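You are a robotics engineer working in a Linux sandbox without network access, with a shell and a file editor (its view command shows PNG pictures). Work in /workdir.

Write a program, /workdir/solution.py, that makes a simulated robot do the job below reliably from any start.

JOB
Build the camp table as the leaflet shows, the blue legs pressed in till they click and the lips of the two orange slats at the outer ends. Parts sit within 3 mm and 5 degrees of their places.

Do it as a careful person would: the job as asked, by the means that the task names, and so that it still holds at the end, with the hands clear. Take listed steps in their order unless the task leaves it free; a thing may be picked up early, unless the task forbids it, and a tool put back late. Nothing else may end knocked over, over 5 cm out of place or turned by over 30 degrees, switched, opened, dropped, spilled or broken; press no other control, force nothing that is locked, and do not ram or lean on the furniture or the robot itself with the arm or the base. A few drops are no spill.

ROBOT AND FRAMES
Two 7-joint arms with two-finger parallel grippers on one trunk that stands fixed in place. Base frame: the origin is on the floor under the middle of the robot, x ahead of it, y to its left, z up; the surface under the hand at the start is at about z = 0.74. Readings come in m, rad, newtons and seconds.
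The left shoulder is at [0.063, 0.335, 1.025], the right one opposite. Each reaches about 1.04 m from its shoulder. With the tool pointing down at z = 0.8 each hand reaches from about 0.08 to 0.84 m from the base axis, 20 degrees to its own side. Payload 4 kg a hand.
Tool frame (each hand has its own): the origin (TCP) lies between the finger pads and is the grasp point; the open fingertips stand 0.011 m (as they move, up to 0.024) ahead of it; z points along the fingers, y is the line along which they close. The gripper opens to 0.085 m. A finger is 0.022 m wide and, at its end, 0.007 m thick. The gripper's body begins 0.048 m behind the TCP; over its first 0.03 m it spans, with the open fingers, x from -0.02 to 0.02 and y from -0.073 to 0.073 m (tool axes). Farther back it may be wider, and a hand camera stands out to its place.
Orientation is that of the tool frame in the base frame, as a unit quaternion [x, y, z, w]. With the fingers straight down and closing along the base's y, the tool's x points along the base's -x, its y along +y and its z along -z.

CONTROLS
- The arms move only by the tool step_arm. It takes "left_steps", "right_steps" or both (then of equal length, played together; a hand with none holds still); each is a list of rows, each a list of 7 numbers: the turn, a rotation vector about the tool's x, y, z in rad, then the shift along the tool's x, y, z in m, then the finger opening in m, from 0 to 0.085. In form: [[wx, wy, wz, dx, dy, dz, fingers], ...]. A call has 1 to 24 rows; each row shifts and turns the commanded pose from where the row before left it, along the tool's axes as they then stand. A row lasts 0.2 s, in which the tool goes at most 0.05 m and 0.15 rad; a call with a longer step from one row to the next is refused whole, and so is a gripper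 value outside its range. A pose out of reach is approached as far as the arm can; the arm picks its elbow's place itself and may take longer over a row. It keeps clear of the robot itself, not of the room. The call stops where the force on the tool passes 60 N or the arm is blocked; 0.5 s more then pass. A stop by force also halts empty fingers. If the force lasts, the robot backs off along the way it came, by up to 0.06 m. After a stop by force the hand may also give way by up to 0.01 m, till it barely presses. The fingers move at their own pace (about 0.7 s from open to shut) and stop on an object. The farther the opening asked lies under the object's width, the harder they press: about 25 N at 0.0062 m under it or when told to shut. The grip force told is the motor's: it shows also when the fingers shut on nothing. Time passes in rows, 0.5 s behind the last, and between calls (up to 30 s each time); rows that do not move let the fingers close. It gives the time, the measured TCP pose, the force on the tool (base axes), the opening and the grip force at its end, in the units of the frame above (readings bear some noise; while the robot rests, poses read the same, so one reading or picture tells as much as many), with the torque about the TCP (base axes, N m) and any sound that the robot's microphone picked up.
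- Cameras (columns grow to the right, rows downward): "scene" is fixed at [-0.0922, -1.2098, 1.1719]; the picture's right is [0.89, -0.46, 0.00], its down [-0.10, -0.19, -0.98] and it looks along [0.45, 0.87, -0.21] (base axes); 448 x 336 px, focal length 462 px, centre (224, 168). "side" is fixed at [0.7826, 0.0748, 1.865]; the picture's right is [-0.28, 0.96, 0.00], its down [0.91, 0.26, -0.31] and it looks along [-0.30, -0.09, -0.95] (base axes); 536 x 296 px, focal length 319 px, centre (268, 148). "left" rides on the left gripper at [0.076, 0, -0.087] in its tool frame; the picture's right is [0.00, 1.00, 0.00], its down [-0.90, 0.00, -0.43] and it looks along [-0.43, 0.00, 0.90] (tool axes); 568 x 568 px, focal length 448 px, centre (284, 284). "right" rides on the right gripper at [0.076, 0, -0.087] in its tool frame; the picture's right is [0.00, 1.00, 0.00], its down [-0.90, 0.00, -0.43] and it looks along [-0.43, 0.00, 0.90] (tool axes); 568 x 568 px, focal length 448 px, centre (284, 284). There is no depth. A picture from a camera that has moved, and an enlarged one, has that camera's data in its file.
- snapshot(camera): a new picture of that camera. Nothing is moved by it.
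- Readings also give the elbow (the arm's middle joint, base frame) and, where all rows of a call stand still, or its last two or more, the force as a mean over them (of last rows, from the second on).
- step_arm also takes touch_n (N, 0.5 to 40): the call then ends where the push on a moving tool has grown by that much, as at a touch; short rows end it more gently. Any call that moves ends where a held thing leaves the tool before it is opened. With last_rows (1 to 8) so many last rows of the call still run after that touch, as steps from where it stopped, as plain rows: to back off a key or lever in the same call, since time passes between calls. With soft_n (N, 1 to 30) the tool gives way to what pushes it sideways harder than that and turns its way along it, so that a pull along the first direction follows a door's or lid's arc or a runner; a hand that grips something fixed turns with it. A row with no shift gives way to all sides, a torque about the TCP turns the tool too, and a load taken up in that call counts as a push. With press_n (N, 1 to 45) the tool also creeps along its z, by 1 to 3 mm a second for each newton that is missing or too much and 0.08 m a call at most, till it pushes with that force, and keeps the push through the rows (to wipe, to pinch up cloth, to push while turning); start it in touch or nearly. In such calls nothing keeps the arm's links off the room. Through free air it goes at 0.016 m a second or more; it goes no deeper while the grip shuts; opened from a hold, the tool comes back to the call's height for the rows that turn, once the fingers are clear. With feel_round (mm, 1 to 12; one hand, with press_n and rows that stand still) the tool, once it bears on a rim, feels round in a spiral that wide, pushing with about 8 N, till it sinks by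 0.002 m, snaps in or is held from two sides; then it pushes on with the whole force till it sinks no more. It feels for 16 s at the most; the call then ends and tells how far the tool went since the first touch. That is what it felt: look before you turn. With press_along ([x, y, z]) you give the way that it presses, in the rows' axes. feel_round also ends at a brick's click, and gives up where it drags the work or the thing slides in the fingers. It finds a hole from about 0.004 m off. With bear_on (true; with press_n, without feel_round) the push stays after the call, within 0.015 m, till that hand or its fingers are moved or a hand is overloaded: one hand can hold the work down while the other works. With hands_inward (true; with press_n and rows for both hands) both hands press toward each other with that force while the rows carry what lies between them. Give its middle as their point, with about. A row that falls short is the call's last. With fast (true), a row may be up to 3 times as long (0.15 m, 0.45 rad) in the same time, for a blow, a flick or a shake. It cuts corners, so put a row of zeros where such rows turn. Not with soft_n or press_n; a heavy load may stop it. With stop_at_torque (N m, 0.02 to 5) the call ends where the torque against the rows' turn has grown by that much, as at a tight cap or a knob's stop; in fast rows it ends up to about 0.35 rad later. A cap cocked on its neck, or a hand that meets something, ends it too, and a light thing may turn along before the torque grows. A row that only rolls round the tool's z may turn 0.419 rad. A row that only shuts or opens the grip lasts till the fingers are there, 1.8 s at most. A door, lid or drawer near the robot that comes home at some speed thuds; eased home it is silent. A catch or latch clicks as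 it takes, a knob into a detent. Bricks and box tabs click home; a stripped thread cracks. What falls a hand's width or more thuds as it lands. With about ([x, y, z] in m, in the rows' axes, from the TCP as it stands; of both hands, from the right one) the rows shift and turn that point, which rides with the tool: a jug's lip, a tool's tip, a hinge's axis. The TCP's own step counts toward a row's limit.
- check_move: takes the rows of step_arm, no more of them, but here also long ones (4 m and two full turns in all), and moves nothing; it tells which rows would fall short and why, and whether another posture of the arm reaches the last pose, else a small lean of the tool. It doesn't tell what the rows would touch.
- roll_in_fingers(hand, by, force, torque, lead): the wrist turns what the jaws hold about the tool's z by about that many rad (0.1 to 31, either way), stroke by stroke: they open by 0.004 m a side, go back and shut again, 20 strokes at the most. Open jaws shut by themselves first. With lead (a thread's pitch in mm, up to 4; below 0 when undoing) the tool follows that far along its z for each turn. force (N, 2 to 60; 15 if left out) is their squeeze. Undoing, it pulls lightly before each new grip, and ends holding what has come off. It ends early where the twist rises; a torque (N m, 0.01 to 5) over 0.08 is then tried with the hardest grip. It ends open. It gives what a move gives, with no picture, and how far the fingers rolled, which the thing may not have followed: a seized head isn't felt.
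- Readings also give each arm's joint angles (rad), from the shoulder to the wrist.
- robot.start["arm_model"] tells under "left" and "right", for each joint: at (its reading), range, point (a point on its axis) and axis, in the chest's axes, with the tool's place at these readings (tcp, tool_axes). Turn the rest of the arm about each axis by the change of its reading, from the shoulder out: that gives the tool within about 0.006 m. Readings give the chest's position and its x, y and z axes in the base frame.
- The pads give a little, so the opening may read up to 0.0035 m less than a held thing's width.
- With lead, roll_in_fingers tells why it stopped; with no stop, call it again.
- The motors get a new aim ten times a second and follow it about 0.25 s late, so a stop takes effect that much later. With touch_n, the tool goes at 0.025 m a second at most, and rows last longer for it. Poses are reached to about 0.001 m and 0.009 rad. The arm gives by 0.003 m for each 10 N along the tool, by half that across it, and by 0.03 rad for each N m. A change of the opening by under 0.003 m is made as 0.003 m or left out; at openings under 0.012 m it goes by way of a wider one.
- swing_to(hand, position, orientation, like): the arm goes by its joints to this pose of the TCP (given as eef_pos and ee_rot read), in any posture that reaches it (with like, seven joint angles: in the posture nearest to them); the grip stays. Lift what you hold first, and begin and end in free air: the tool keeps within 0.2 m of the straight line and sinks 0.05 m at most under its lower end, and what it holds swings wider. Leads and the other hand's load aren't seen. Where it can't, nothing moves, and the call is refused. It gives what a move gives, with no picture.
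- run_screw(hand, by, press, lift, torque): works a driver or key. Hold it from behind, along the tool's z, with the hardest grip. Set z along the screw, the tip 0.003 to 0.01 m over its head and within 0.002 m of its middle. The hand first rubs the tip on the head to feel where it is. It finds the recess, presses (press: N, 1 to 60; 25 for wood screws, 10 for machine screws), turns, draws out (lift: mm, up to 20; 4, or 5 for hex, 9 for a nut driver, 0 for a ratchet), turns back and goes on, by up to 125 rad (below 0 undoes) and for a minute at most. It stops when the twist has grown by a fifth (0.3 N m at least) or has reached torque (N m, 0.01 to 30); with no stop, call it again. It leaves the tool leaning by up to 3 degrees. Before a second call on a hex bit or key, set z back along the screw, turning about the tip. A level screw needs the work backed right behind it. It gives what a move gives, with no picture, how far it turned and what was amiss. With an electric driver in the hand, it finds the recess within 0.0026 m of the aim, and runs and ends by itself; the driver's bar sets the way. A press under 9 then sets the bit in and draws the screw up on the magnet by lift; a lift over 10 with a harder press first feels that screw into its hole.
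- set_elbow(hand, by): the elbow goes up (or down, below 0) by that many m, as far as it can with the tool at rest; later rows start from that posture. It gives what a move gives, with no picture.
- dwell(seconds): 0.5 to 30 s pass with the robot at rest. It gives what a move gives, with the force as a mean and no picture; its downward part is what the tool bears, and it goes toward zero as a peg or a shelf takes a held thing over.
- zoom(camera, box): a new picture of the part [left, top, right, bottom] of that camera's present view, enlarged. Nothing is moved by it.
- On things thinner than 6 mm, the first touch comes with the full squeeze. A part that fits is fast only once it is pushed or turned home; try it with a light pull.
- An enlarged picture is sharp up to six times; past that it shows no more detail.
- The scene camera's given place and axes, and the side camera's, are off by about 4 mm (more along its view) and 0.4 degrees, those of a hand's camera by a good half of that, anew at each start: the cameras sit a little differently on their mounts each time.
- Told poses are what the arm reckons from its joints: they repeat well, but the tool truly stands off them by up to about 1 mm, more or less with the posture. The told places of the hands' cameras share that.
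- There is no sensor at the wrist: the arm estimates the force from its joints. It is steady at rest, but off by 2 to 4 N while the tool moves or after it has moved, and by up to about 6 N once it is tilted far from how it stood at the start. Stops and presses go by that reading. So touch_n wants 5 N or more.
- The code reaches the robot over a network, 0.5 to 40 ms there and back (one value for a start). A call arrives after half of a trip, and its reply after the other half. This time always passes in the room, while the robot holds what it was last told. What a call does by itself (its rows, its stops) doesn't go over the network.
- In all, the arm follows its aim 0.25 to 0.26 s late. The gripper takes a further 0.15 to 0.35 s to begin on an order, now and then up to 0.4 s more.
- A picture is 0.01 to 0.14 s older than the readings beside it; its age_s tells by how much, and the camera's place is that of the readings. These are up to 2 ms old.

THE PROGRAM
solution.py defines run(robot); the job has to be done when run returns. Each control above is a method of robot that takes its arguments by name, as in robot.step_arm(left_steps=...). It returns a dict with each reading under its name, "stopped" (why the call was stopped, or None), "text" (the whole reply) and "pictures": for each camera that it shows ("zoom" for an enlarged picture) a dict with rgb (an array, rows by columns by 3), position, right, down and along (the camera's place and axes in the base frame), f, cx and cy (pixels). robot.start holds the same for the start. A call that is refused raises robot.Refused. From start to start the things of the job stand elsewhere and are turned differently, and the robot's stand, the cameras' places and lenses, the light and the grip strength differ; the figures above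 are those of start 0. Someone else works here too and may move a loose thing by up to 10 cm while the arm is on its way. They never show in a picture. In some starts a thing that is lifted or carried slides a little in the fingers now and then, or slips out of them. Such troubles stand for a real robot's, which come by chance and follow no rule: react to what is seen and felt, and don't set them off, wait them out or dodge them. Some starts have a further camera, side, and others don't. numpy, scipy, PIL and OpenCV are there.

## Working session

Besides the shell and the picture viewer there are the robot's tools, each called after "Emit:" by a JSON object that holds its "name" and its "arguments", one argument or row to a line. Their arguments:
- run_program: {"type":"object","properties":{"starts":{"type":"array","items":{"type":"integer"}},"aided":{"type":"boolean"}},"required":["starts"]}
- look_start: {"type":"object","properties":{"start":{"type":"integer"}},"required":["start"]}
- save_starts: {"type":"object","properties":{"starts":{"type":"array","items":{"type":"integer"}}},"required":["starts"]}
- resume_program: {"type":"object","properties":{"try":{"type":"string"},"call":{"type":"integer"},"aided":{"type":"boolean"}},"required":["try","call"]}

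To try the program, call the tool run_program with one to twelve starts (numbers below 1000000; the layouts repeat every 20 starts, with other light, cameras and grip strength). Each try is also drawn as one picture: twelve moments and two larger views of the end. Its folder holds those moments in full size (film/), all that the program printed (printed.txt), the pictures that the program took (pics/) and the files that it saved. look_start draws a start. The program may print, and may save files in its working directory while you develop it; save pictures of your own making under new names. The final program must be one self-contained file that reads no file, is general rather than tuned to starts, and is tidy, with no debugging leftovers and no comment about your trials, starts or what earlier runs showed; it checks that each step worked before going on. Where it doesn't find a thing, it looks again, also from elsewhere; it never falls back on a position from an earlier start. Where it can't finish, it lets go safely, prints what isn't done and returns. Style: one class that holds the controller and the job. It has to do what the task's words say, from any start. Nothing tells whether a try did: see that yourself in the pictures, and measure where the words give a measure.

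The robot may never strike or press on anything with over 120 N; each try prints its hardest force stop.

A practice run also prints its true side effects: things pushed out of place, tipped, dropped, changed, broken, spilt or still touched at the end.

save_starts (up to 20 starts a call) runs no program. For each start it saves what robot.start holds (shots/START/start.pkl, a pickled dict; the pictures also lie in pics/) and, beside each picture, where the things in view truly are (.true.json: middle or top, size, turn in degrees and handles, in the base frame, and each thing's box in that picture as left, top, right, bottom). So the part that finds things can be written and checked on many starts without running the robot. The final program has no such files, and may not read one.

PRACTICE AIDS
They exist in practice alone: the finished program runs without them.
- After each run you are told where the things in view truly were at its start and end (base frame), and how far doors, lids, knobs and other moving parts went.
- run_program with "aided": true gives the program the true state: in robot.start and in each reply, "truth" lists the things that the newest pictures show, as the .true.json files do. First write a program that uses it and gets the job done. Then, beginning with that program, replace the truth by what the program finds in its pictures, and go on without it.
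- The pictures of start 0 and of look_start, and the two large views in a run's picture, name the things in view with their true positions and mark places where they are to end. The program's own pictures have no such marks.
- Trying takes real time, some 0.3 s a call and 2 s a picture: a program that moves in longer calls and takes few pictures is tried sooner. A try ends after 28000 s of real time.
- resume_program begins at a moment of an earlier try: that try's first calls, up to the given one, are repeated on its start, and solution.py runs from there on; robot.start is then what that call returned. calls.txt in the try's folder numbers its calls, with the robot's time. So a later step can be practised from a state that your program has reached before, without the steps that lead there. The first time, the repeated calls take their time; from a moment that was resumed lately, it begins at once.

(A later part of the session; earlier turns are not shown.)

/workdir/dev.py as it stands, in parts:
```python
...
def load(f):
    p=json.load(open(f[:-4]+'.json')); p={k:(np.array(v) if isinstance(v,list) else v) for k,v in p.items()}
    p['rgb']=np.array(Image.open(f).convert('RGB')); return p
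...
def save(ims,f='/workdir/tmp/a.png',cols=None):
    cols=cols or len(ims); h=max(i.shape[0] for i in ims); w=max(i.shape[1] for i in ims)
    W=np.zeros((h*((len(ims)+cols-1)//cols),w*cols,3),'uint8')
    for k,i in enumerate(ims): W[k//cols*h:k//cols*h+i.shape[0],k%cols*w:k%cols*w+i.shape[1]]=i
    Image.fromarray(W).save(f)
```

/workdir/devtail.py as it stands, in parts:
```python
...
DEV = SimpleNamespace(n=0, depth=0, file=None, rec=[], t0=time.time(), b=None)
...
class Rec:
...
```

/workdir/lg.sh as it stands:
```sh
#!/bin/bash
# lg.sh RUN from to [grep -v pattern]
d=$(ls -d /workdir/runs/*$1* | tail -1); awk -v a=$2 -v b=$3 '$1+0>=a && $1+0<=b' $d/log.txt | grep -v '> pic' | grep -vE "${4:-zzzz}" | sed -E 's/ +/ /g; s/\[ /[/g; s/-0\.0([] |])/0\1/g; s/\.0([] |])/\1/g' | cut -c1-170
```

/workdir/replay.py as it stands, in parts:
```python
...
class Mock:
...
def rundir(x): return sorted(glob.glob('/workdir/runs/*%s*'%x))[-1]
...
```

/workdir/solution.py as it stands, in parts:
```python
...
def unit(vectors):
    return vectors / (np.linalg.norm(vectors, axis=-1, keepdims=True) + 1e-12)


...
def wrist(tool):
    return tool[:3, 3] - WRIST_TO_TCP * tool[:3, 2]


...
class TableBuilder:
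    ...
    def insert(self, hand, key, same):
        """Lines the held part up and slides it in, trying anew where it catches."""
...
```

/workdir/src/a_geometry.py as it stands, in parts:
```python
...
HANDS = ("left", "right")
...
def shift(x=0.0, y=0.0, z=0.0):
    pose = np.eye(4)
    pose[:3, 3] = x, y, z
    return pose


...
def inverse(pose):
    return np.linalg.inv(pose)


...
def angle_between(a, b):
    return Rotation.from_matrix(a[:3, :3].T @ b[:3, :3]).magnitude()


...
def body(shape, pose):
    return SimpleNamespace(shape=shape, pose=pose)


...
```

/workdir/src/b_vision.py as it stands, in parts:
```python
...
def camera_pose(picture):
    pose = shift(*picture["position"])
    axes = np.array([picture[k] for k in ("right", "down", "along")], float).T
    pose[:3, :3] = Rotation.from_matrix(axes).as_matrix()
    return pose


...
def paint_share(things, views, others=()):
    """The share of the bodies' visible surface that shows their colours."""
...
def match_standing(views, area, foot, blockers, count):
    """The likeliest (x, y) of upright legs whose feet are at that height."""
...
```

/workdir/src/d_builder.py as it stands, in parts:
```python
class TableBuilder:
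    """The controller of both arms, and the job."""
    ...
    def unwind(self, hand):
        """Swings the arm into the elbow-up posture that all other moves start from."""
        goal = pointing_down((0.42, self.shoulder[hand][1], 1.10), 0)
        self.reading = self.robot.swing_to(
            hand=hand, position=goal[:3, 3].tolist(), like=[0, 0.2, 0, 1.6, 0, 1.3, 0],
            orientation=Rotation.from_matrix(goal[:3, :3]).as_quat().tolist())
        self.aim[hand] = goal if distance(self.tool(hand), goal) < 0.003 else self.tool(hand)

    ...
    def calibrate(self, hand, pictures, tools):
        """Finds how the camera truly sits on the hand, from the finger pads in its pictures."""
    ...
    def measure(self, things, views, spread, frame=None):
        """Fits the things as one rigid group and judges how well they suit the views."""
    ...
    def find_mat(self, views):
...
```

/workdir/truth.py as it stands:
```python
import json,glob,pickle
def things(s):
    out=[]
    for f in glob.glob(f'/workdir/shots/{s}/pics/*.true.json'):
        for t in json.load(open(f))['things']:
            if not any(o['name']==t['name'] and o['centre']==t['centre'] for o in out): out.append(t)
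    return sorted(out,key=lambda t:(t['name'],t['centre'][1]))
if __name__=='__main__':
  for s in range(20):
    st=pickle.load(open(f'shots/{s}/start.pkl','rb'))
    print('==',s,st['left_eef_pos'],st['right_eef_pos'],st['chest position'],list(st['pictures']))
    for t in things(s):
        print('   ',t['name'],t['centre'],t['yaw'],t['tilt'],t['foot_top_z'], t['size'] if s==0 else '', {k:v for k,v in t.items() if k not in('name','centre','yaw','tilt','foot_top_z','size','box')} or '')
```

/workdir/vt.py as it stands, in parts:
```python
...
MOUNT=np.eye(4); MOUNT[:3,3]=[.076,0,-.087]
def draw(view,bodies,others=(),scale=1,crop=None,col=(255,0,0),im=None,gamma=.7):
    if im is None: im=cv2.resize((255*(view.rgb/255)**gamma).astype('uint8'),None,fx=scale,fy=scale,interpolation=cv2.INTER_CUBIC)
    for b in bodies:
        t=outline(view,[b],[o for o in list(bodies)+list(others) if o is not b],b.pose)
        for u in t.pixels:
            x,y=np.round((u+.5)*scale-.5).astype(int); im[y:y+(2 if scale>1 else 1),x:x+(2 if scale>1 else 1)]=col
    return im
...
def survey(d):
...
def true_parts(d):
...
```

View /workdir/tmp/a.png

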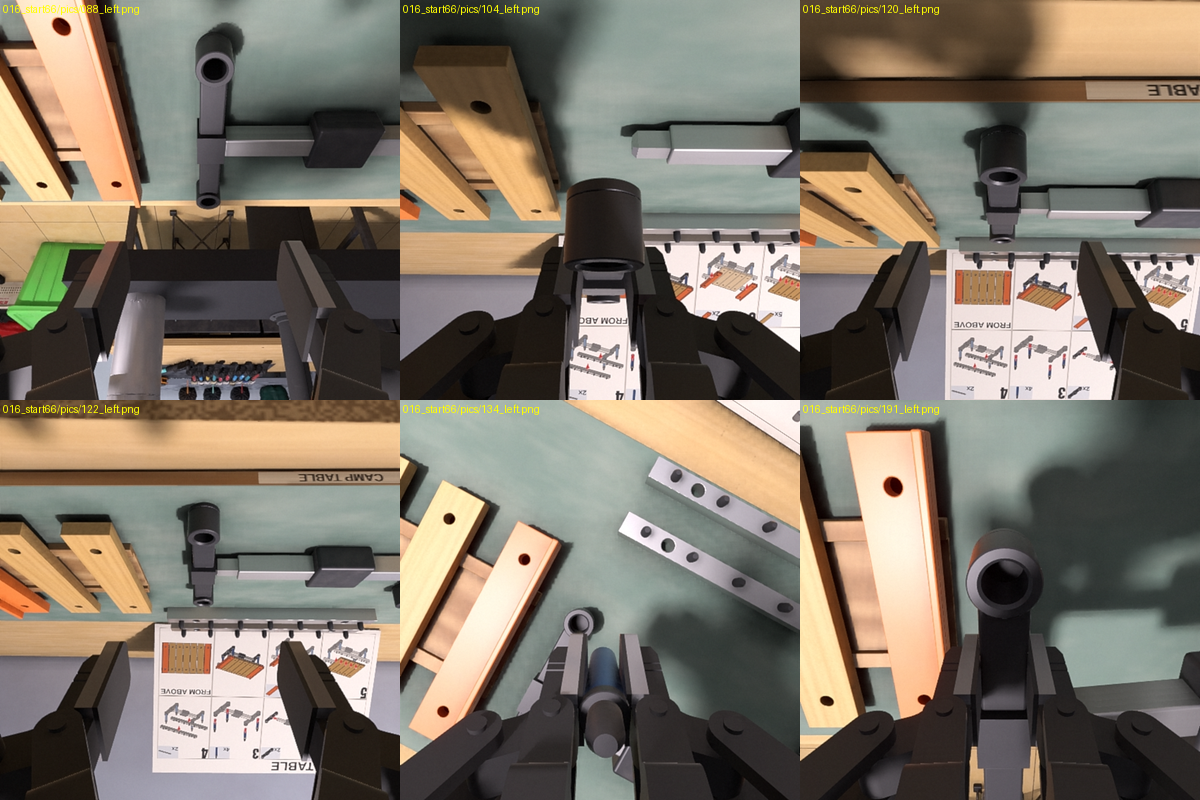

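```bash
cd /workdir && ./lg.sh 016_start67 24 250 'v1[08] |^ *[0-9]+ (orange|bamboo|rail|leg)' | grep -v '> [lr] [0-9]* .*w 8[45]' | head -170
```

```text
 41 orange[412.3 223.6 768.8|0.1 -0.2 178.7] 
 41 orange[397.8 -295.6 767.7|0.4 -0.8 178.5] 
 41 bamboo[399.3 -227.3 768.4|0.1 -0.1 -1.5] 
 41 bamboo[414 291.9 768.8|0.1 -0.1 -1.4] 
 41 bamboo[401.9 -158.9 769.4|0 -0.1 -1.7] 
 41 bamboo[416 360.3 769.2|0.4 -0.3 -1.4] 
 41 bamboo[417 427.7 766.6|-0.2 0.6 -1.5] 
 41 leg[478.6 -370.1 767.6|-0.3 0.3 0] 
 41 leg[308.6 -365.4 763.9|0.4 0.9 0] 
 41 leg[420.5 -368.3 764.2|0.3 0.2 0] 
 41 rail[542.3 18.1 763.9|0.1 0 -91.6] 
 41 rail[592.3 16.7 764|-0.4 0.1 -91.5] 
 41 spine[353.6 -18.1 769.8|-0.6 -0.3 -37.9] 
 41 skid[645.8 -264.4 763.1|-1.4 6.1 -5.8] 
 41 skid[603.9 423.7 769.1|-0.2 0.1 71.9] 
 41 mat [445.3 23.3 754.8|0 0 -1.4] ['[653.7 21.7 740|0 0 1.7]']
 41 fill (spine,0) t=186 clock=95
 41 take left spine[353.6 -18.1 769.8|-0.6 -0.3 -37.9] way[0 0 13.6|180 0 0]64 
 42 > l 14 [354.7 -16.5 893.3|179.7 -0.1 -37.8] F [-0.7 0.9 -0.8] w 64.5 q7 0.15 
 43 fit spine v1 [353 -18.4 766.9|-0.9 -0.5 -38.2] d [-0.6 -0.3 -2.9] 0.4 n443 s0.56 
 44 > l 2 [354 -16.6 820.2|179 -0.2 -37.9] F [-0.2 -0.3 0.7] w 64.5 q7 0.24 
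 45 fit spine v1 [353.3 -17.2 767.2|-0.8 -0.1 -38.3] d [0.3 1.2 0.3] 0.5 n398 s0.53 
 45 fit spine v2 [353.2 -18 766.5|-0.9 0.6 -38.3] d [-0.1 -0.7 -0.7] 0.7 n818 s0.48 
 46 > l 1 [354.8 -17.4 812.8|179.2 0.5 -38.4] F [0.8 -0.2 0.2] w 64.5 q7 0.25 
 47 > l 4 [354.6 -17.4 780.6|179.2 0.5 -38.4] F [-2.1 1.6 1.2] w 64.5 q7 0.32 
 48 > l 1 [354.6 -17.4 780.9|179.1 0.5 -38.4] F [-2. 1.5 0.7] w 43.9 q7 0.33 
 48 take = True
 49 > l 3 [354.7 -17.4 810.2|179.2 0.6 -38.4] F [-0.8 1. -2.5] w 43.9 q7 0.30 
 49 set_down left [408 33 766.8|0 0 -91.4] 
 50 > l 8 [408 34.1 810.6|179.8 0 -91.1] F [-1.1 0.2 -0.3] w 33.3 q7 1.31 stopped in row 8 (left hand): the held thing left the tool; the commanded pose is now the measur
 50 SETBACK the spine left the left hand
 50 withdraw 
 51 > l 4 [407.8 34.3 821.1|180 0 -91.1] F [-1.8 0.3 -0.6] w 0 q7 1.30 stopped in row 1 (left hand): the held thing left the tool; the commanded pose is now the measured 
 51 review 
 90 orange[412.5 224.1 768.1|0.2 0.1 178.3] 
 90 orange[398.5 -295.1 767.1|0.7 -0.8 178.6] 
 90 bamboo[399.9 -226.8 767.2|-0.2 0.5 -1.4] 
 90 bamboo[414.5 292.2 768.8|0.4 0 -1.7] 
 90 bamboo[416.3 360.3 768.6|0.2 -0.1 -1.7] 
 90 bamboo[403.2 -158.4 768.1|0 -0.1 -1.5] 
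 90 bamboo[418.3 428.1 769.4|-0.1 0 -1.6] 
 90 leg[310.4 -366.4 763.3|-0.3 -0.2 0] 
 90 leg[476.3 -370.6 762.9|-0.2 0.1 0] 
 90 leg[420.7 -369.4 762.3|-0.6 -0.1 0] 
 90 rail[542.4 19.1 762.6|0.6 0.2 -91.4] 
 90 rail[592.1 17.6 762.9|0.1 0 -91.6] 
 90 spine[408.2 34 766.8|0 0 88.7] [('spine', 0)]
 90 skid[647.1 -263.7 758.4|-0.6 6.1 -6.2] 
 90 skid[604.5 423.7 767.9|-0.4 0.2 71.8] 
 90 mat [445.3 23.3 754.8|0 0 -1.4] ['[653.7 21.7 740|0 0 1.7]']
 90 fill (skid,1) t=268 clock=192
 91 take right skid[647.1 -263.7 758.4|-0.6 6.1 -6.2] way[32 0 16.1|180 0 0]38 
 92 > r 12 [692 -268.6 880.3|179.4 6.1 -6.1] F [-0.6 0. 0.1] w 37.7 q7 -0.39 
 93 fit skid v1 [646.5 -264.4 762|-0.1 7.9 -5.9] d [-0.6 -0.7 3.6] 1.8 n471 s0.65 
 94 > r 2 [685.3 -268.6 812|179.7 8 -6] F [-0.2 0.4 0.6] w 37.7 q7 -0.41 
 95 fit skid v1 [647.5 -264.3 763.6|-0.3 7.1 -6] d [1. 0.1 1.6] 0.8 n445 s0.66 
 95 fit skid v2 [647.9 -264.4 764|-0.5 6.9 -6] d [0.4 -0.1 0.4] 0.3 n918 s0.65 
 95 fit skid v2 [648 -264.4 764.1|-0.5 6.8 -6] d [0.1 -0. 0.1] 0.1 n920 s0.65 
 95 fit skid v2 [641.1 -263.6 755.1|89.8 8.4 -6.1] d [-6.8 0.8 -8.9] 1.6 n849 s0.35 
 95 fit skid v2 [647.9 -264.4 764|179.6 6.7 -6] d [0. -0. 0.] 0.1 n865 s0.63 
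 95 fit skid v2 [641.6 -264 756.8|-91.7 11.3 -6.1] d [-6.3 0.4 -7.2] 4.6 n849 s0.38 
 96 > r 1 [684.5 -268.3 806.7|179.5 7 -6] F [0.5 0.6 0.9] w 37.7 q7 -0.42 
 97 > r 4 [681 -268.4 775.5|179.5 6.9 -6] F [-0.8 0.1 2. ] w 37.7 q7 -0.43 
 98 > r 1 [681.1 -268.4 775.3|179.5 6.9 -6] F [-0.8 0.1 1.7] w 17.9 q7 -0.43 
 98 take = True
 99 > r 3 [681.3 -267.9 805.1|179.5 6.9 -6] F [0.8 -0.1 -0.9] w 17.9 q7 -0.42 
 99 insert right (skid,1) [0 0 0|0 0 0] 
 99 line_up right (skid,1) [0 0 0|0 0 0] [0.6 28. 1. ] 
 100 > r 21 [442.9 164.9 857.3|179.9 0.2 -1.1] F [0.8 0.2 -1.1] w 17.9 q7 -1.19 
 101 fit skid v1 [410.7 165.8 842.2|-0.3 0.4 -1.4] d [-0.3 0.2 1.3] 0.3 n294 s0.54 
 101 fit spine v1 [410.6 34.2 766.8|0 0 89] d [2.4 0.2 -0. ] 0.3 n314 s0.65 
 101 fit spine v1 [410.7 34.2 766.8|0 0 89] d [0. 0. -0.] 0 n314 s0.65 
 102 > r 3 [444.5 166.5 802.2|-179.9 0 -0.7] F [0.4 0.8 0.5] w 17.9 q7 -1.20 
 103 > r 3 [445.2 166.9 784.6|-179.7 0 -0.7] F [0.3 0.3 4.1] w 17.9 q7 -1.20 
 104 fit skid v1 [412.8 167.4 769.1|0.2 0.4 -1] d [-0.5 -0.2 -0.4] 0.3 n295 s0.48 
 104 fit spine v2 [410.7 34.2 766.8|0 0 89] d [0. 0. -0.] 0 n325 s0.63 
 104 fit spine v2 [410.7 34.2 766.8|0 0 89] d [0. 0. -0.] 0 n325 s0.63 
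 105 > r 1 [445.2 166.9 784.6|-179.7 0 -0.7] F [0.5 0.5 3.7] w 17.9 q7 -1.20 
 106 fit skid v1 [412.7 167.4 769.2|0.3 0.4 -1] d [0. 0. 0.] 0.1 n295 s0.48 
 106 fit spine v2 [410.7 34.2 766.8|0 0 89] d [0. 0. -0.] 0 n325 s0.63 
 106 fit spine v2 [410.7 34.2 766.8|0 0 89] d [-0. 0. -0.] 0 n325 s0.63 
 107 > r 1 [445.3 166.9 784.6|-179.7 0 -0.7] F [-1.1 0. 5.5] w 17.9 q7 -1.20 
 108 fit skid v1 [412.8 167.4 769.2|0.2 0.4 -1] d [0. -0. 0.] 0 n295 s0.47 
 108 fit spine v2 [410.7 34.2 766.8|0 0 89] d [-0. -0. -0.] 0 n325 s0.63 
 108 fit spine v2 [410.7 34.2 766.8|0 0 89] d [-0. -0. -0.] 0 n325 s0.63 
 109 > r 1 [445.3 166.9 784.6|-179.7 0 -0.7] F [-0.9 0.1 5.5] w 17.9 q7 -1.20 
 110 fit skid v1 [412.8 167.4 769.2|0.3 0.4 -0.9] d [0. -0. -0.] 0.1 n296 s0.46 
 110 fit spine v2 [410.7 34.2 766.8|0 0 89] d [-0. -0. -0.] 0 n324 s0.63 
 110 fit spine v2 [410.7 34.2 766.8|0 0 89] d [0. 0. -0.] 0 n324 s0.63 
 111 > r 1 [445.3 166.9 784.6|-179.7 0 -0.7] F [-0.9 0.1 5.4] w 17.9 q7 -1.20 
 111 feed right [-22.5 -999.7 -0. ] 0.013 0.016 
 112 > r 5 [446.4 153.6 784.6|-179.7 -0.1 -0.7] F [-0.3 0.7 6.4] w 17.9 q7 -1.20 
 113 > r 5 [446.1 138 784.6|-179.7 -0.2 -0.6] F [-0.6 2. 3.4] w 17.9 q7 -1.21 
 113 feed = True
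 114 > r 1 [446.1 137.8 784.6|-179.8 -0.2 -0.6] F [-1. -0.2 5.7] w 17.9 q7 -1.21 
 114 let_go right 
 115 > r 1 [446 137.5 784.5|-179.9 -0.1 -0.6] F [-0.7 0.7 -0.2] w 28.1 q7 -1.21 
 116 > r 2 [445.7 137.9 821|-180 -0.1 -0.6] F [-0.5 0.1 -0.3] w 28.1 q7 -1.19 
 116 confirm right skid[412.5 139.2 766.8|0 0 -1] (skid,1) 
 117 > r 1 [445.6 137.2 851|-180 -0.2 -0.6] F [0.1 1. 1. ] w 60.1 q7 -1.18 
 119 > r 2 [445.4 137.4 931.7|-179.9 -0.2 -0.7] F [-0.8 0.5 -1.2] w 60.1 q7 -1.15 
 120 fit spine v2 [410.3 31.6 766.8|0 0 88.7] d [-0.3 -2.6 0. ] 0.3 n762 s0.57 
 120 fit spine v2 [410.3 31.6 766.8|0 0 88.7] d [-0. 0. 0.] 0 n762 s0.57 
 120 fit skid v2 [414.1 137.7 769.2|0.1 -0.2 -0.7] d [1.6 -1.5 2.4] 0.4 n946 s0.57 
 120 SETBACK the skid does not sit in its place
 120 withdraw 
 121 > r 4 [445.4 137 981.4|-179.9 -0.2 -0.7] F [-0.3 0.3 0.3] w 60.1 q7 -1.12 
 121 review 
 142 spine[408.9 30.9 767.5|0 0 88.6] [('spine', 0)]
 142 orange[412.9 223 768.2|0.2 0.4 178.1] 
 142 orange[398.8 -295.7 767.6|0.3 -0.3 179.1] 
 142 bamboo[414.6 291.2 768.8|0.3 -0.1 -1.8] 
 142 bamboo[400.6 -228.6 767.2|-0.4 0.2 -1.8] 
 142 bamboo[416.6 359.4 769|0.2 -0.2 -1.8] 
 142 bamboo[402.7 -159.6 767.4|-0.1 -0.4 -1.1] 
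 142 bamboo[418.7 427.2 769.1|-0.2 0 -1.7] 
 142 leg[476.7 -370.1 763|0.1 -0.2 0] 
 142 leg[420.3 -368.7 761.2|0.1 0 0] 
 142 leg[308.5 -366.4 760.5|-0.3 0.1 0] 
 142 leg[364.3 -367.4 760.2|0 0 0] 
 142 rail[542.5 18.4 763.9|0 0.1 -91.6] 
 142 rail[592.5 16.9 763.8|0.3 0.1 -91.6] 
 142 skid[604.5 422.7 767.2|-0.4 0.2 71.7] 
 142 skid[762.1 580.7 751.5|-90 0 26.4] 
 142 mat [445.3 23.3 754.8|0 0 -1.4] ['[653.7 21.7 740|0 0 1.7]']
 142 fill (skid,1) t=335 clock=264
 142 take left skid[604.5 422.7 767.2|-0.4 0.2 71.7] way[32 0 16.1|180 0 0]38 
 143 > l 13 [614.5 453.5 892.3|179.8 0.3 71.7] F [-1.5 1.5 -0.1] w 38 q7 -0.46 
 144 fit skid v1 [605.7 422.5 767|-0.6 0 71.9] d [1.1 -0.2 -0.2] 0.3 n473 s0.63 
 145 > l 2 [615.7 453.3 822.8|179.6 0.2 71.7] F [-1.2 0.9 -1.3] w 38 q7 -0.41 
 146 fit skid v1 [604.6 422.6 767|-0.5 0 71.8] d [-1.1 0.1 0. ] 0.1 n462 s0.08 BAD
 146 SETBACK the skid is no longer where it was
 146 withdraw 
 147 > l 4 [615.5 453.7 873.5|179.5 0.2 71.7] F [-1.8 1.4 -1. ] w 38 q7 -0.45 
 147 review 
 186 spine[408.5 30.6 766.4|0 0 88.6] [('spine', 0)]
 186 orange[412.3 223.3 768.5|0.2 -0.3 178.5] 
 186 orange[399.4 -295.3 767.9|0.9 -0.4 178.7] 
 186 bamboo[400.2 -227 767.9|0.1 1 -1.2] 
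 186 bamboo[414 291.5 768|0.1 0.3 -1.5] 
 186 bamboo[415.7 359.5 767.8|0.1 0.3 -1.5] 
 186 bamboo[402.7 -158.7 770.3|0.1 0 -1.7] 
 186 bamboo[417.6 427.5 767.8|-0.2 0.3 -1.5] 
 186 leg[312.1 -367.1 765.7|-0.4 -0.8 0] 
 186 leg[478.7 -370.5 765.8|-0.3 -0.4 0] 
 186 leg[421.3 -369 764|-0.1 -0.5 0] 
 186 rail[542.3 18.2 763.1|0 -0.6 -91.5] 
 186 rail[592.2 16.8 763.1|-0.5 -0.6 -91.6] 
 186 skid[555.8 372.1 765.3|-0.3 0 73.7] 
 186 skid[754.1 578.7 751.5|-90 0 26.4] 
 186 mat [445.3 23.3 754.8|0 0 -1.4] ['[653.7 21.7 740|0 0 1.7]']
 186 fill (skid,1) t=426 clock=373
 186 take left skid[555.8 372.1 765.3|-0.3 0 73.7] way[32 0 16.1|180 0 0]38 
 187 > l 14 [564.4 402.2 892.5|179.8 -0.4 73.7] F [-0.4 1. -1.9] w 38 q7 -0.52 
 188 fit skid v1 [557.4 371.3 767.1|-0.4 -0.1 73.6] d [1.6 -0.7 1.8] 0.2 n475 s0.64 
 189 > l 2 [566.9 402.1 824.4|179.5 -0.3 73.7] F [-1.8 0.6 0.3] w 38 q7 -0.46 
 190 fit skid v1 [557.4 370.4 767.9|-0.5 0 73.6] d [0.1 -1. 0.8] 0.1 n449 s0.65 
 190 fit skid v2 [557.5 370.8 768.4|-0.5 -0.2 73.5] d [0. 0.4 0.4] 0.2 n926 s0.57 
 190 fit skid v2 [557.6 371 768.7|-0.5 -0.4 73.5] d [0.1 0.2 0.4] 0.2 n928 s0.57 
 190 fit skid v2 [555.8 365.2 756.7|90.2 0.8 73.5] d [-1.6 -5.6 -11.7] 1.2 n879 s0.39 
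 190 fit skid v2 [557.6 371.1 768.7|179.5 -0.4 73.5] d [0.1 0.3 0.4] 0.2 n868 s0.54 
 190 fit skid v2 [559.5 371.5 770.5|-95.2 0 73.6] d [2. 0.7 2.2] 4.7 n1095 s0.39 
 191 > l 1 [566.9 402 817.8|179.4 -0.3 73.7] F [-0.8 0.2 -0.2] w 38 q7 -0.45 
 192 > l 4 [567.3 401.7 785.1|179.5 -0.3 73.7] F [-1.8 -0.6 -0.3] w 38 q7 -0.41 
 193 > l 1 [567.2 401.6 785|179.5 -0.3 73.7] F [-1.9 0. -0.3] w 17.9 q7 -0.41 
 193 take = True
 194 > l 3 [567 401.3 815.4|179.5 -0.3 73.7] F [-1.7 -0.1 -2.1] w 17.9 q7 -0.45 
 194 insert left (skid,1) [0 0 0|0 0 0] 
 194 line_up left (skid,1) [0 0 0|0 0 0] [0.7 28. 1. ] 
 195 > l 13 [444.7 162.4 857.4|-179.7 0 -1.3] F [-1.8 0.6 -1.5] w 17.9 q7 0.18 
```

```bash
cd /workdir && grep -n 'SETBACK\| fill ' runs/016_start61/log.txt | cut -c1-100 | sed -E 's/ +/ /g' | tr '\n' ';'; echo; n=$(grep SETBACK runs/016_start61/log.txt | awk '{print $1}'); ./lg.sh 016_start61 $((n-14)) $((n+62)) 'v1[08] |^ *[0-9]+ (orange|rail|leg|skid|spine)' | grep -v '> [lr] [0-9]* .*w 8[45]' | head -70; grep -h 'left the tool' runs/*/log.txt | cut -c1-150
```

```text
118: 23 fill (spine,0) t=167 clock=38;147: 41 fill (skid,1) t=183 clock=88;194: 63 fill (skid,-1) t=199 clock=113;252: 90 fill (leg,(1,1)) t=220 clock=144;316: 122 fill (leg,(1,-1)) t=246 clock=177;379: 153 fill (leg,(-1,1)) t=269 clock=211;443: 185 fill (leg,(-1,-1)) t=293 clock=245;507: 217 fill (rail,-1) t=317 clock=280;587: 261 fill (rail,1) t=364 clock=351;652: 292 fill (bamboo,0) t=396 clock=390;717: 324 fill (bamboo,1) t=423 clock=425;782: 356 fill (bamboo,2) t=453 clock=462;800: 366 SETBACK the bamboo left the right hand;870: 387 fill (bamboo,2) t=501 clock=506;934: 418 fill (bamboo,-1) t=533 clock=548;992: 447 fill (bamboo,-2) t=557 clock=579;1050: 476 fill (orange,3) t=581 clock=611;1117: 508 fill (orange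,-3) t=614 clock=651;
 352 > l 1 [538.6 57.1 922.5|179.9 0 -0.2] F [-0.1 -1.8 2.3] w 0 q7 -0.69 
 352 press_on = False
 352 confirm left bamboo[537.7 57.5 863.6|0 0 -0.4] (bamboo,1) 
 353 > l 1 [539 57.3 953.6|179.8 -0.3 -0.2] F [-0.3 1.3 0.3] w 60.5 q7 -0.68 
 355 > l 3 [538.6 57.8 1033.3|179.8 -0.2 -0.2] F [1.1 0.5 0.2] w 60.5 q7 -0.65 
 356 fit spine+9 v2 [537.1 16.3 767.4|0 0 89.8] d [-0.1 0.1 -0.1] 0 n3974 s0.57 
 356 fit rail v2 [467.1 16.1 848.4|0 0 89.5] d [-0.1 0. -0. ] 0 n688 s0.63 
 356 fit rail v2 [607.4 15.1 848.4|0 0 89.4] d [0. 0.1 -0. ] 0 n671 s0.60 
 356 fit bamboo v2 [538 58.3 862.9|-0.6 0.3 -0.4] d [0.2 0.9 -0.6] 0.7 n342 s0.87 
 356 fill (bamboo,2) t=453 clock=462
 357 > l 13 [360.2 519.9 1019.8|180 -0.1 17.2] F [-0.4 -0.3 -0.4] w 60.5 q7 0.26 
 357 take right bamboo[561.5 -242 769.6|-0.3 0 -0.4] way[0 0 21.5|180 0 0]58 
 358 > r 10 [561.1 -240.4 899.9|179.3 0.2 -0.6] F [-0.8 -1.6 -1.3] w 59.8 q7 -0.06 
 359 fit bamboo v1 [562.2 -241.5 769.4|-0.3 0.1 -0.3] d [0.7 0.4 -0.2] 0.2 n171 s0.91 
 360 > r 2 [562 -240.9 830|179.8 0.3 -0.6] F [-1.7 -1.8 -0.1] w 59.8 q7 -0.04 
 361 fit bamboo v1 [562.1 -242 769.2|-0.3 0.2 -0.3] d [-0.1 -0.5 -0.2] 0.1 n170 s0.84 
 361 fit bamboo v2 [562.1 -241.8 769.3|-0.4 0.2 -0.4] d [-0. 0.2 0.1] 0.1 n341 s0.80 
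 362 > r 1 [561.7 -241.3 821.8|179.8 0.3 -0.6] F [-0.9 -3. -0.3] w 59.8 q7 -0.03 
 363 > r 4 [561.7 -241.5 789.6|179.8 0.3 -0.6] F [-1.9 -2. 0.5] w 59.8 q7 -0.02 
 364 > r 1 [561.8 -241.5 790.1|179.8 0.3 -0.6] F [-2. -2.2 0.9] w 38.2 q7 -0.02 
 364 take = True
 365 > r 3 [561.5 -241 819.8|179.8 0.3 -0.6] F [-1.6 -1.7 -0.2] w 38.2 q7 -0.04 
 365 insert right (bamboo,2) [0 0 0|0 0 0] 
 365 line_up right (bamboo,2) [0 0 0|0 0 0] [0. 0. 18.] 
 366 > r 13 [539.2 100.4 976.2|179.8 0.3 -0.6] F [-1.9 -3.2 -0.5] w 0 q7 -0.67 stopped in row 13 (right hand): the held thing left the tool; the commanded pose is now the
 366 SETBACK the bamboo left the right hand
 366 withdraw 
 366 review 
 387 bamboo[537.2 15.7 863.3|0 0 -0.4] [('bamboo', 0)]
 387 bamboo[538.1 58 863.3|0 0 -0.5] [('bamboo', 1)]
 387 leg[466.1 -88.7 759.3|0 0 -0.3] [('leg', (-1, -1))]
 387 leg[608.1 119.6 759.3|0 0 -0.9] [('leg', (1, 1))]
 387 leg[606.1 -89.4 759.3|0 0 -0.3] [('leg', (-1, 1))]
 387 leg[468.1 121.8 759.3|0 0 -0.9] [('leg', (1, -1))]
 387 rail[607.4 14.7 848.3|0 0 89.3] [('rail', 1)]
 387 rail[467.1 16 848.3|0 0 89.4] [('rail', -1)]
 387 spine[537.1 16 767.3|0 0 89.7] [('spine', 0)]
 387 skid[536.1 -89 767.3|0 0 -0.3] [('skid', -1)]
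 387 skid[538.1 120.7 767.3|0 0 -0.9] [('skid', 1)]
 387 orange[564.4 207.4 769.3|0.4 -0.2 179.7] 
 387 orange[560.8 -310.2 769.6|0.8 -0.2 179.7] 
 387 bamboo[565.4 411.5 769.1|-0.1 0.3 -0.2] 
 387 bamboo[565 343.5 768.8|0 0.2 -0.2] 
 387 bamboo[538.7 92 875.2|-0.5 0 -0.8] 
 387 mat [603.7 7.2 755.5|0 0 -0.4] ['[813.7 30.9 740|0 0 5.3]']
 387 fill (bamboo,2) t=501 clock=506
 387 take left bamboo[538.7 92 875.2|-0.5 0 -0.8] way[0 0 21.5|180 0 0]58 
 388 > l 10 [538.9 92.3 1004.9|179.7 0.1 -1] F [0.3 2.4 0.2] w 58.3 q7 -0.92 
 389 fit bamboo v1 [538.3 92.1 874.7|-1.5 0.2 -0.8] d [-0.3 0. -0.5] 1 n171 s0.90 
 390 > l 2 [538.8 93.5 935.5|178.6 0.3 -0.7] F [1. -0.2 -0.1] w 58.3 q7 -0.98 
 391 fit bamboo v1 [538.2 92.4 875.1|-0.4 0.2 -0.8] d [-0.2 0.4 0.4] 1.1 n142 s0.81 
 391 fit bamboo v2 [538.3 92.3 875|-0.6 0.3 -0.8] d [0.1 -0.1 -0.1] 0.2 n313 s0.81 
 392 > l 1 [538.5 93 927.8|179.8 0.6 -0.7] F [0.5 1.5 1. ] w 58.3 q7 -0.99 
 393 > l 4 [538.2 91.9 895.6|179.8 0.5 -0.7] F [0.9 0.5 1.9] w 58.3 q7 -1.01 
 394 > l 1 [538.5 92.2 895.6|179.8 0.5 -0.7] F [0.6 0.6 2.3] w 38.2 q7 -1.01 
 394 take = True
 395 > l 3 [538.8 92.7 926.2|179.5 0.5 -0.8] F [0.6 0.1 0.8] w 38.2 q7 -0.99 
 395 insert left (bamboo,2) [0 0 0|0 0 0] 
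 395 line_up left (bamboo,2) [0 0 0|0 0 0] [0. 0. 18.] 
 396 > l 2 [537.8 99.1 977.1|179.9 0 -0.8] F [0.7 2.4 0.5] w 38.2 q7 -0.94 
 397 fit bamboo v1 [537.7 99.1 956.9|0 -0.1 -0.9] d [0.4 0. 1. ] 0.1 n106 s0.78 
 397 fit spine+10 v1 [537.4 16.2 767.7|0 0 89.8] d [0.3 0.2 0.5] 0.1 n716 s0.63 
 397 fit rail v1 [467.4 16.1 848.7|0 0 89.5] d [-0.1 0.1 -0. ] 0 n97 s0.64 
 397 fit rail v1 [607.6 14.9 848.7|0 0 89.3] d [-0.2 -0.1 -0. ] 0.1 n107 s0.63 
 398 > l 4 [538.4 98.6 906|180 0.1 -0.3] F [1.8 0.3 -0.1] w 38.2 q7 -1.01 
 399 > l 1 [538.5 99.2 901.1|-179.9 0.2 -0.3] F [1. 1.9 0.8] w 38.2 q7 -1.01 
 400 fit bamboo v1 [538.5 99.2 880.4|0.2 0.1 -0.4] d [0.1 -0. 0.1] 0.1 n106 s0.77 
 400 fit spine+10 v2 [537.4 16.2 767.7|0 0 89.8] d [0. -0. 0.] 0 n925 s0.62 
 400 fit rail v2 [467.4 16.2 848.7|0 0 89.5] d [0. 0.1 0. ] 0 n108 s0.65 
 400 fit rail v2 [607.4 14.9 848.7|0 0 89.3] d [-0.1 -0. -0. ] 0 n217 s0.55 
lift l [0.6642, 0.0869, 0.9257] [ 0.2  0.9 -6.6] F [-0.3, 0.6, -2.1] T [-0.01, -0.05, -0.05] 0.0 34.4 stopped in row 4 (left hand): the held thing lef
 366     > r 13 [539.2 100.4 976.2|179.8 0.3 -0.6] F [-1.9 -3.2 -0.5] w 0.0 q7 -0.67 stopped in row 13 (right hand): the held thing left the tool; the
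 261   > r 6 [359.5 -520.3 1018.7|-180.0 -0.1 -17.2] F [-1.2  0.2 -1.1] w 0.0 q7 0.27 stopped in row 6 (right hand): the held thing left the tool; the
  50    > l 8 [408.0 34.1 810.6|179.8 -0.0 -91.1] F [-1.1  0.2 -0.3] w 33.3 q7 1.31 stopped in row 8 (left hand): the held thing left the tool; the co
  51   > l 4 [407.8 34.3 821.1|180.0 0.0 -91.1] F [-1.8  0.3 -0.6] w 0.0 q7 1.30 stopped in row 1 (left hand): the held thing left the tool; the comma
```

```bash
cd /workdir && cat replay.py ov.py && cat > tmp/sw.py <<'E'
import pickle,sys,numpy as np
sys.path.insert(0,'/workdir')
import solution as S
from scipy.spatial.transform import Rotation as R
for run in sys.argv[1:]:
    r=pickle.load(open(f'/workdir/runs/{run}/rec.pkl','rb'))
    for h,sy in (('left',1),('right',-1)):
        out=[]
        for i,(n,k,d) in enumerate(r):
            if isinstance(d,dict) and (h+'_steps' in k or k.get('hand')==h):
                t=np.eye(4);t[:3,3]=d[h+'_eef_pos'];t[:3,:3]=R.from_quat(d[h+'_ee_rot']).as_matrix()
                sh=np.array([.063,sy*.335,1.025]);w=S.wrist(t)-sh;o=S.unit(w);e=np.array(d[h+'_elbow'])-sh;e-=(e@o)*o
                u=S.unit(S.UP-o[2]*o);sw=np.degrees(np.arctan2(e@np.cross(u,o)*sy,e@u))
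                if len(k.get(h+'_steps',[]))>9 or n!='step_arm': out.append('%d:%.0f'%(i,sw))
        print(run,h,' '.join(out))
E
python tmp/sw.py 016_start61 016_start62 015_start60 016_start66
```

```text
"""replay.py RUN upto [from] : replays a recorded run offline; draws overlays of fits in calls from..upto"""
import sys,pickle,glob
sys.path.insert(0,'/workdir')
from vt import *
exec(open('/workdir/devtail.py').read())
class Done(BaseException): pass
class Mock:
    class Refused(Exception): pass
    def __init__(s,d,upto):
        s.d=d; s.rec=pickle.load(open(d+'/rec.pkl','rb')); s.start=s.rec[0][2]; s.i=0; s.n=0; s.upto=upto
        s.files=sorted([f for f in glob.glob(d+'/pics/*.png') if '/000_' not in f],key=lambda f:int(f.split('/')[-1].split('_')[0]))
    def __getattr__(s,name):
        def f(**k):
            s.i+=1
            if s.n>=s.upto or s.i>=len(s.rec): raise Done
            nm,kk,r=s.rec[s.i]
            if nm!=name: print('diverged at',s.n,nm,name); raise Done
            if isinstance(r,str): raise s.Refused(r)
            s.n+=1; r=dict(r)
            if name=='snapshot': r['pictures']={k['camera']:load(s.files.pop(0))}
            return r
        return f
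def rundir(x): return sorted(glob.glob('/workdir/runs/*%s*'%x))[-1]
def replay(d,upto,hook=None):
    if hook: DEV.hook=hook
    try: run(Mock(rundir(d),upto),'/workdir/tmp/replay.txt')
    except Done: pass
    return DEV.b
"""ov.py RUN call call ...: overlays of the last fits made at these calls"""
import sys
from replay import *
calls=[int(a) for a in sys.argv[2:]]; S={}
def hook(b,things,views,r):
    if DEV.n in calls:
        S.setdefault(DEV.n,(views[-1],{}))[1].update({id(t):(body(t.shape,p),r.good) for t,p in zip(things,r.poses)})
b=replay(sys.argv[1],max(calls),hook); ims=[]
for n,(v,D) in S.items():
    im=None; bs=[x for x,_ in D.values()]; cover=v.cover; v.cover=cover[:1]
    for x,g in D.values(): im=draw(v,[x],[o for o in bs if o is not x],scale=1.35,im=im,col=(255,0,0) if g else (255,0,255))
    cv2.putText(im,str(n),(5,20),0,.7,(255,255,0),2); ims.append(im)
save(ims,cols=2)
016_start61 left 2:-0 24:38 42:37 50:28 64:10 218:27 234:24 242:30 243:37 247:32 262:3 334:15 357:1 388:47 427:48 448:49 456:49 485:74 509:30
016_start61 right 1:-0 65:4 73:0 99:4 123:-1 131:11 133:11 154:-2 162:4 194:4 196:5 207:5 228:-2 263:-7 275:-3 293:-3 301:-3 325:-4 358:-8 366:-9 367:8
016_start62 left 2:-0 44:45 52:21 66:6 79:18 104:-3 214:-53 220:-24 293:-101 299:-61
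016_start62 right 1:0 25:11 33:32 43:4 67:-6 75:29 89:7 113:37 130:-14 160:29 162:28 183:-9 205:9 231:26 233:26 249:-7 284:15 310:34 315:25 323:7
015_start60 left 2:-0 24:31 42:14 66:27 74:24 88:25 103:9 222:21 237:48 249:37 265:12 356:7 397:28 418:18 426:26 450:2 577:-21 583:22
015_start60 right 1:0 43:2 51:8 65:-1 91:5 98:-2 112:11 131:-1 139:11 141:11 152:11 164:-2 172:1 182:1 201:3 203:3 211:3 232:-4 266:8 278:10 293:-3 301:-2 324:-7 365:-8 388:-9 451:6 460:-14 489:-12 568:-1
016_start66 left 2:0 44:8 52:19 53:29 74:2 75:-6 83:2 84:2 103:12 111:-14 135:8 141:-10 149:-31 163:-11 187:-10 205:0 217:24 225:4 259:17 265:41 267:23 274:25
016_start66 right 1:0 25:18 43:1 250:-46
```

```bash
cd /workdir && cat vt.py | head -70; cat > tmp/cal.py <<'E'
import sys
from replay import *
import replay as RP
_fit=RP.fit
for run_ in sys.argv[1:]:
    d=rundir(run_); m=Mock(d,23); DEV.file=open('/dev/null','w'); DEV.n=0
    b=TableBuilder(Rec(m)); 
    for h in HANDS[::-1]: b.unwind(h)
    b.table=.74
    G=TableBuilder.calibrate.__globals__; of=G['fit']
    def f(*a,**k):
        r=of(*a,**k); print(run_,'share %.2f n%d'%(r.share,r.count),end=' '); return r
    G['fit']=f
    oc=TableBuilder.calibrate
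    def c(s,h,p,t):
        oc(s,h,p,t); e=inverse(s.told_mount[h])@s.mount[h]; print(h,np.round(e[:3,3]*1000,1),np.round(Rotation.from_matrix(e[:3,:3]).as_rotvec(degrees=True)*100),'f',p[0]['f'])
    TableBuilder.calibrate=c
    try: b.survey(b.LOOKOUTS)
    except Done: pass
    G['fit']=of; TableBuilder.calibrate=oc
E
PYTHONPATH=. python tmp/cal.py 016_start61 016_start62 016_start64 016_start66 016_start67 015_start60 015_start65
```

```text
import sys,glob,json,time,types,numpy as np,cv2
from dev import load,save
from truth import things
src=''.join(open(f).read() for f in sorted(glob.glob('/workdir/src/*.py')))
exec(compile(src,'sol','exec'),globals())
np.set_printoptions(suppress=True,linewidth=200,precision=3)
MOUNT=np.eye(4); MOUNT[:3,3]=[.076,0,-.087]
def draw(view,bodies,others=(),scale=1,crop=None,col=(255,0,0),im=None,gamma=.7):
    if im is None: im=cv2.resize((255*(view.rgb/255)**gamma).astype('uint8'),None,fx=scale,fy=scale,interpolation=cv2.INTER_CUBIC)
    for b in bodies:
        t=outline(view,[b],[o for o in list(bodies)+list(others) if o is not b],b.pose)
        for u in t.pixels:
            x,y=np.round((u+.5)*scale-.5).astype(int); im[y:y+(2 if scale>1 else 1),x:x+(2 if scale>1 else 1)]=col
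    return im
a_=np.arcsin(.430); MOUNT[:3,:3]=np.array([[0,1,0],[-np.cos(a_),0,-np.sin(a_)],[-np.sin(a_),0,np.cos(a_)]]).T
def view_of(f,w=85,mount=None):
    p=load(f); tool=camera_pose(p)@inverse(MOUNT)
    v=make_view(p,tool@(MOUNT if mount is None else mount),[body(fingers_shape(w),tool)]); v.tool=tool; v.pic=p; return v
def mask_of(v):
    u=np.stack(np.meshgrid(np.arange(0,568,2),np.arange(0,568,2)),-1).reshape(-1,2)
    d=np.c_[(u-v.centre)/v.f,np.ones(len(u))]@v.pose[:3,:3].T
    return cv2.resize(hidden(v.eye+d,v.eye,solids_of(v.cover)).reshape(284,284).astype('uint8'),(568,568),interpolation=0)
def survey(d):
    fs=[f for f in sorted(glob.glob(f'/workdir/runs/{d}/pics/*.png')) if f.endswith(('left.png','right.png')) and '/000_' not in f]
    out=[]
    for h in HANDS:
        F=[f for f in fs if f.endswith(h+'.png')]; V=[view_of(f) for f in F]; W=[]
        for v in V:
            u=types.SimpleNamespace(**v.__dict__); u.pose=MOUNT; u.eye=MOUNT[:3,3]; u.cover=[]; W.append(u)
        r=fit([body(pads_shape(85.1),np.eye(4))],W,[1.5,1.5,2.5,.25,.25,.25],MOUNT)
        M=inverse(r.motion)@MOUNT
        out+=[view_of(f,85,M) for f in F]
    return out
RUNS=['005_start%d'%s for s in(20,21,24,27,28,29)]+['010_start%d'%s for s in(42,43,45,50,53,57,58,59)]
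def true_parts(d):
    out=[]
    for t in things(int(d.split('start')[1])%20):
        k=[k for k in SHAPES if k in t['name']][0]
        yaw=t['yaw']+(90 if k in('skid','bamboo','orange') else 0); c=np.array(t['centre'])
        if t['tilt']<45: c[2]-={'rail':.006,'orange':.0045,'leg':.0485}.get(k,0)
        out.append(SimpleNamespace(kind=k,shape=SHAPES[k],pose=shift(*c)@turn('z',yaw*DEG),tilt=t['tilt']))
    return outTraceback (most recent call last):
  File "/workdir/tmp/cal.py", line 2, in <module>
    from replay import *
  File "/workdir/replay.py", line 4, in <module>
    from vt import *
  File "/workdir/vt.py", line 1, in <module>
    import sys,glob,json,time,types,numpy as np,cv2
ModuleNotFoundError: No module named 'cv2'
```

```bash
cd /workdir && sed -i '1s/.*/import sys; sys.path.insert(0,"\/workdir")/' tmp/cal.py && python tmp/cal.py 016_start61 016_start62 016_start64 016_start66 016_start67 015_start60 015_start65
```

```text
016_start61 share 0.80 n1140 right [ 2.4 -1.4 -3. ] [ 13.  -5. -14.] f 448.1
016_start61 share 0.78 n1130 left [-1.  -0.4  3.1] [  2. -23.  -3.] f 448.1
016_start62 share 0.81 n1140 right [-2.   1.5 -2.5] [-15.   4.  -0.] f 448.1
016_start62 share 0.76 n1140 left [-0.6  2.6  0.9] [ 12.  20. -26.] f 448.1
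016_start64 share 0.78 n1140 right [-0.7 -1.2  1.3] [-14. -11.   4.] f 448.1
016_start64 share 0.76 n1140 left [ 1.8  1.3 -0.5] [ 14.   7. -17.] f 448.1
016_start66 share 0.81 n1140 right [ 0.2 -1.2 -1.5] [ -2.  -7. -26.] f 448.1
016_start66 share 0.78 n1140 left [-1.2 -0.9  1.6] [ 12. -17.   7.] f 448.1
016_start67 share 0.79 n1140 right [0.4 2.6 0.6] [-24.  13.   8.] f 448.1
016_start67 share 0.74 n1140 left [0.5 0.2 0.1] [ -1.  15. -26.] f 448.1
015_start60 share 0.78 n1135 right [ 0.6 -0.8  2.1] [26. 21. -8.] f 448.1
015_start60 share 0.79 n1140 left [ 2.9  1.8 -0.7] [16. 10.  1.] f 448.1
015_start65 share 0.78 n1140 right [ 2.5 -1.1 -2.3] [19. 16.  4.] f 448.1
015_start65 share 0.76 n1140 left [-0.1 -0.6 -1.7] [ 0. -5. -0.] f 448.1
```

```bash
cd /workdir && grep 'fit leg' runs/016_start67/log.txt | head -12 | sed -E 's/ +/ /g'; cat > tmp/d7.py <<'E'
import sys; sys.path.insert(0,"/workdir")
from replay import *
def surveyed(run_):
    d=rundir(run_); m=Mock(d,23); DEV.file=open('/dev/null','w'); DEV.n=0
    b=TableBuilder(Rec(m)); 
    for h in HANDS[::-1]: b.unwind(h)
    b.table=.74
    views=b.survey(b.LOOKOUTS); b.find_mat(views); return b,views
if __name__=='__main__':
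    b,views=surveyed('016_start67')
    T=true_parts('x_start67'); L=[t for t in T if t.kind=='leg']
    print([np.round(np.array(p)*1000) for p in match_standing(views,(.25,.8,-.55,.55),.765,[],10)])
    for t in L:
        for i,v in enumerate(views):
            r=b.measure([t],[v],(3,3,0,0,0,0),t.pose)
            if r.count: print(i,np.round((r.poses[0]-t.pose)[:3,3]*1000,1),r.count,'%.2f %.2f'%(r.share,paint_share([body(t.shape,r.poses[0])],[v])),end=' | ')
        print()
    save([draw(v,L,scale=1) for v in views[:5]],cols=3)
E
python tmp/d7.py
```

```text
 23 fit leg v10 [308.6 -365.4 763.9|0.4 0.9 0.0] d [-6.8 3.8 -1.1] 1.0 n649 s0.50 
 23 fit leg v10 [420.5 -368.3 764.2|0.3 0.2 0.0] d [-5.9 0.9 -0.8] 0.3 n823 s0.43 
 23 fit leg v10 [478.6 -370.1 767.6|-0.3 0.3 -0.0] d [-1.7 -0.9 2.6] 0.4 n1067 s0.45 
 23 fit leg v10 [364.5 -366.9 763.9|0.3 0.5 0.0] d [-4.9 -0.7 -1.1] 0.6 n699 s0.47 
 41 fit leg v18 [365.0 -367.7 764.7|-0.0 0.5 -0.0] d [-7.3 -1.4 -0.3] 0.5 n912 s0.43 
 72 fit leg v10 [310.4 -366.4 763.3|-0.3 -0.2 0.0] d [-5. 2.9 -1.5] 0.4 n541 s0.55 
 72 fit leg v10 [420.7 -369.4 762.3|-0.6 -0.1 0.0] d [-2.6 -0.1 -2.4] 0.7 n684 s0.51 
 72 fit leg v10 [476.3 -370.6 762.9|-0.2 0.1 -0.0] d [-4.1 -1.4 -1.9] 0.2 n899 s0.46 
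 72 fit leg v10 [364.6 -367.1 762.8|0.0 0.4 0.0] d [-4.8 -0.9 -2. ] 0.4 n699 s0.46 
 90 fit leg v18 [366.2 -367.5 764.0|0.1 -0.4 -0.0] d [-3.1 -1.2 -0.8] 0.4 n931 s0.50 
 142 fit leg v10 [308.5 -366.4 760.5|-0.3 0.1 -0.0] d [-6.9 2.8 -4.3] 0.3 n529 s0.54 
 142 fit leg v10 [420.3 -368.7 761.2|0.1 0.0 0.0] d [-3.1 0.5 -3.6] 0.1 n682 s0.53 
[array([ 316., -367.]), array([ 424., -367.]), array([ 481., -370.]), array([ 370., -367.]), array([766., -58.]), array([781.,  20.]), array([787., -94.]), array([ 763., -118.]), array([ 778., -136.]), array([676., -43.])]
0 [ 3.2 -2.2  0. ] 230 0.51 0.71 | 1 [ 0.7 -1.5 -0. ] 232 0.55 0.82 | 2 [-0.2  0.2  0. ] 235 0.62 0.83 | 3 [-1.1 -1.  -0. ] 135 0.73 0.00 | 4 [-1.3 -1.6 -0. ] 232 0.61 0.25 | 
0 [ 2.9 -2.7  0. ] 233 0.54 0.55 | 1 [-7. -6.  0.] 74 0.71 0.87 | 2 [-7.6  2.7  0. ] 74 0.79 0.87 | 3 [-1.3 -1.7  0. ] 219 0.65 0.16 | 4 [-1.4 -2.2 -0. ] 215 0.66 0.31 | 
0 [ 2.4 -2.3  0. ] 231 0.56 0.62 | 3 [-1.5 -1.3 -0. ] 233 0.66 0.72 | 4 [-1.5 -1.9 -0. ] 232 0.64 0.15 | 
0 [ 2.2 -2.8  0. ] 177 0.52 0.72 | 3 [-1.8 -1.9 -0. ] 235 0.66 0.81 | 4 [-1.7 -2.5 -0. ] 231 0.63 0.54 | 
```

```bash
cd /workdir && cat > tmp/d8.py <<'E'
import sys; sys.path.insert(0,"/workdir")
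from replay import *
for run_ in ('016_start67','016_start61'):
    d=rundir(run_); m=Mock(d,9999); files=list(m.files); last=None; out=[]
    for i,(n,k,r) in enumerate(m.rec):
        if n=='snapshot':
            f=files.pop(0); p=json.load(open(f[:-3]+'json')); h=k['camera']
            t=shift(*last[h+'_eef_pos']); t[:3,:3]=Rotation.from_quat(last[h+'_ee_rot']).as_matrix()
            M=inverse(t)@camera_pose(p)
            out.append('%d %s %s %.2f age%s'%(i,h[0],np.round((M-MOUNT)[:3,3]*1000,1),np.degrees(angle_between(M,MOUNT)),p.get('age_s')))
        elif isinstance(r,dict): last=r
    print('\n'.join(out[:22]))
print(p)
E
python tmp/d8.py
```

```text
4 r [-0.6 -0.6  0.2] 0.17 age0.131
6 r [-0.8 -0.7  0.4] 0.07 age0.131
8 r [-0.5 -0.5  0.1] 0.12 age0.137
10 r [-0.8 -0.7  0.3] 0.13 age0.109
12 r [-0.9 -0.3  0.2] 0.11 age0.132
14 l [-0.2  0.6 -0.8] 0.13 age0.133
17 l [-0.1  0.6 -0.7] 0.11 age0.132
19 l [-0.3  0.3 -0.9] 0.08 age0.138
21 l [-0.6 -0.  -0.5] 0.15 age0.121
23 l [-0.4 -0.  -0.4] 0.03 age0.127
26 r [-0.7 -0.2 -0. ] 0.16 age0.116
28 r [-0.8 -0.6  0.1] 0.12 age0.131
30 r [-0.9 -0.3  0.2] 0.09 age0.135
32 r [-1.1 -0.3 -0. ] 0.15 age0.139
35 l [-0.2  0.4 -0.3] 0.13 age0.116
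37 l [-0.6  0.9 -0.7] 0.15 age0.125
39 l [-0.5  0.8 -0.7] 0.11 age0.129
41 l [-0.3  0.4 -0.5] 0.10 age0.111
43 l [-0.1  0.5 -0.3] 0.15 age0.133
45 l [-0.3  0.1 -0.5] 0.11 age0.128
53 r [-0.8 -0.3  0.1] 0.23 age0.116
55 r [-0.5 -0.4  0.2] 0.08 age0.123
4 r [ 0.2 -0.3  0.4] 0.10 age0.038
6 r [ 0.  -0.3  0.2] 0.10 age0.025
8 r [ 0.  -0.3 -0. ] 0.16 age0.019
10 r [-0.  -0.2  0.7] 0.10 age0.023
12 r [ 0.2 -0.   0.3] 0.08 age0.034
14 l [-0.4 -0.1 -0.6] 0.14 age0.048
17 l [-0.2 -0.2 -0.5] 0.17 age0.032
19 l [-0.4  0.  -0.4] 0.17 age0.018
21 l [-0.2 -0.4 -0.6] 0.15 age0.038
23 l [-0.2 -0.2 -0.3] 0.12 age0.037
25 l [-0.3 -0.3  0. ] 0.16 age0.049
27 l [-1.1  0.  -1.1] 0.13 age0.017
33 l [-0.1  0.5 -0.1] 0.09 age0.022
39 l [-0.5  0.  -0.4] 0.06 age0.041
41 l [-0.5  0.1 -0.4] 0.14 age0.03
43 l [-0.4 -0.1 -0.3] 0.03 age0.028
45 l [-0.5 -0.2 -0.2] 0.15 age0.023
51 l [-0.6  0.1 -0.2] 0.12 age0.017
54 l [-0.7  0.  -0.3] 0.06 age0.017
61 l [-0.5  0.  -0.2] 0.10 age0.023
63 l [-0.7 -0.1 -0.2] 0.11 age0.018
66 r [ 0.2 -0.2  0.2] 0.10 age0.045
{'position': [0.5441, 0.4604, 1.2113], 'right': [-0.006, -1.0, -0.0005], 'down': [-1.0, 0.006, 0.0089], 'along': [-0.0089, 0.0006, -1.0], 'f': 448.1, 'cx': 284.0, 'cy': 284.0, 'age_s': 0.032}
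```

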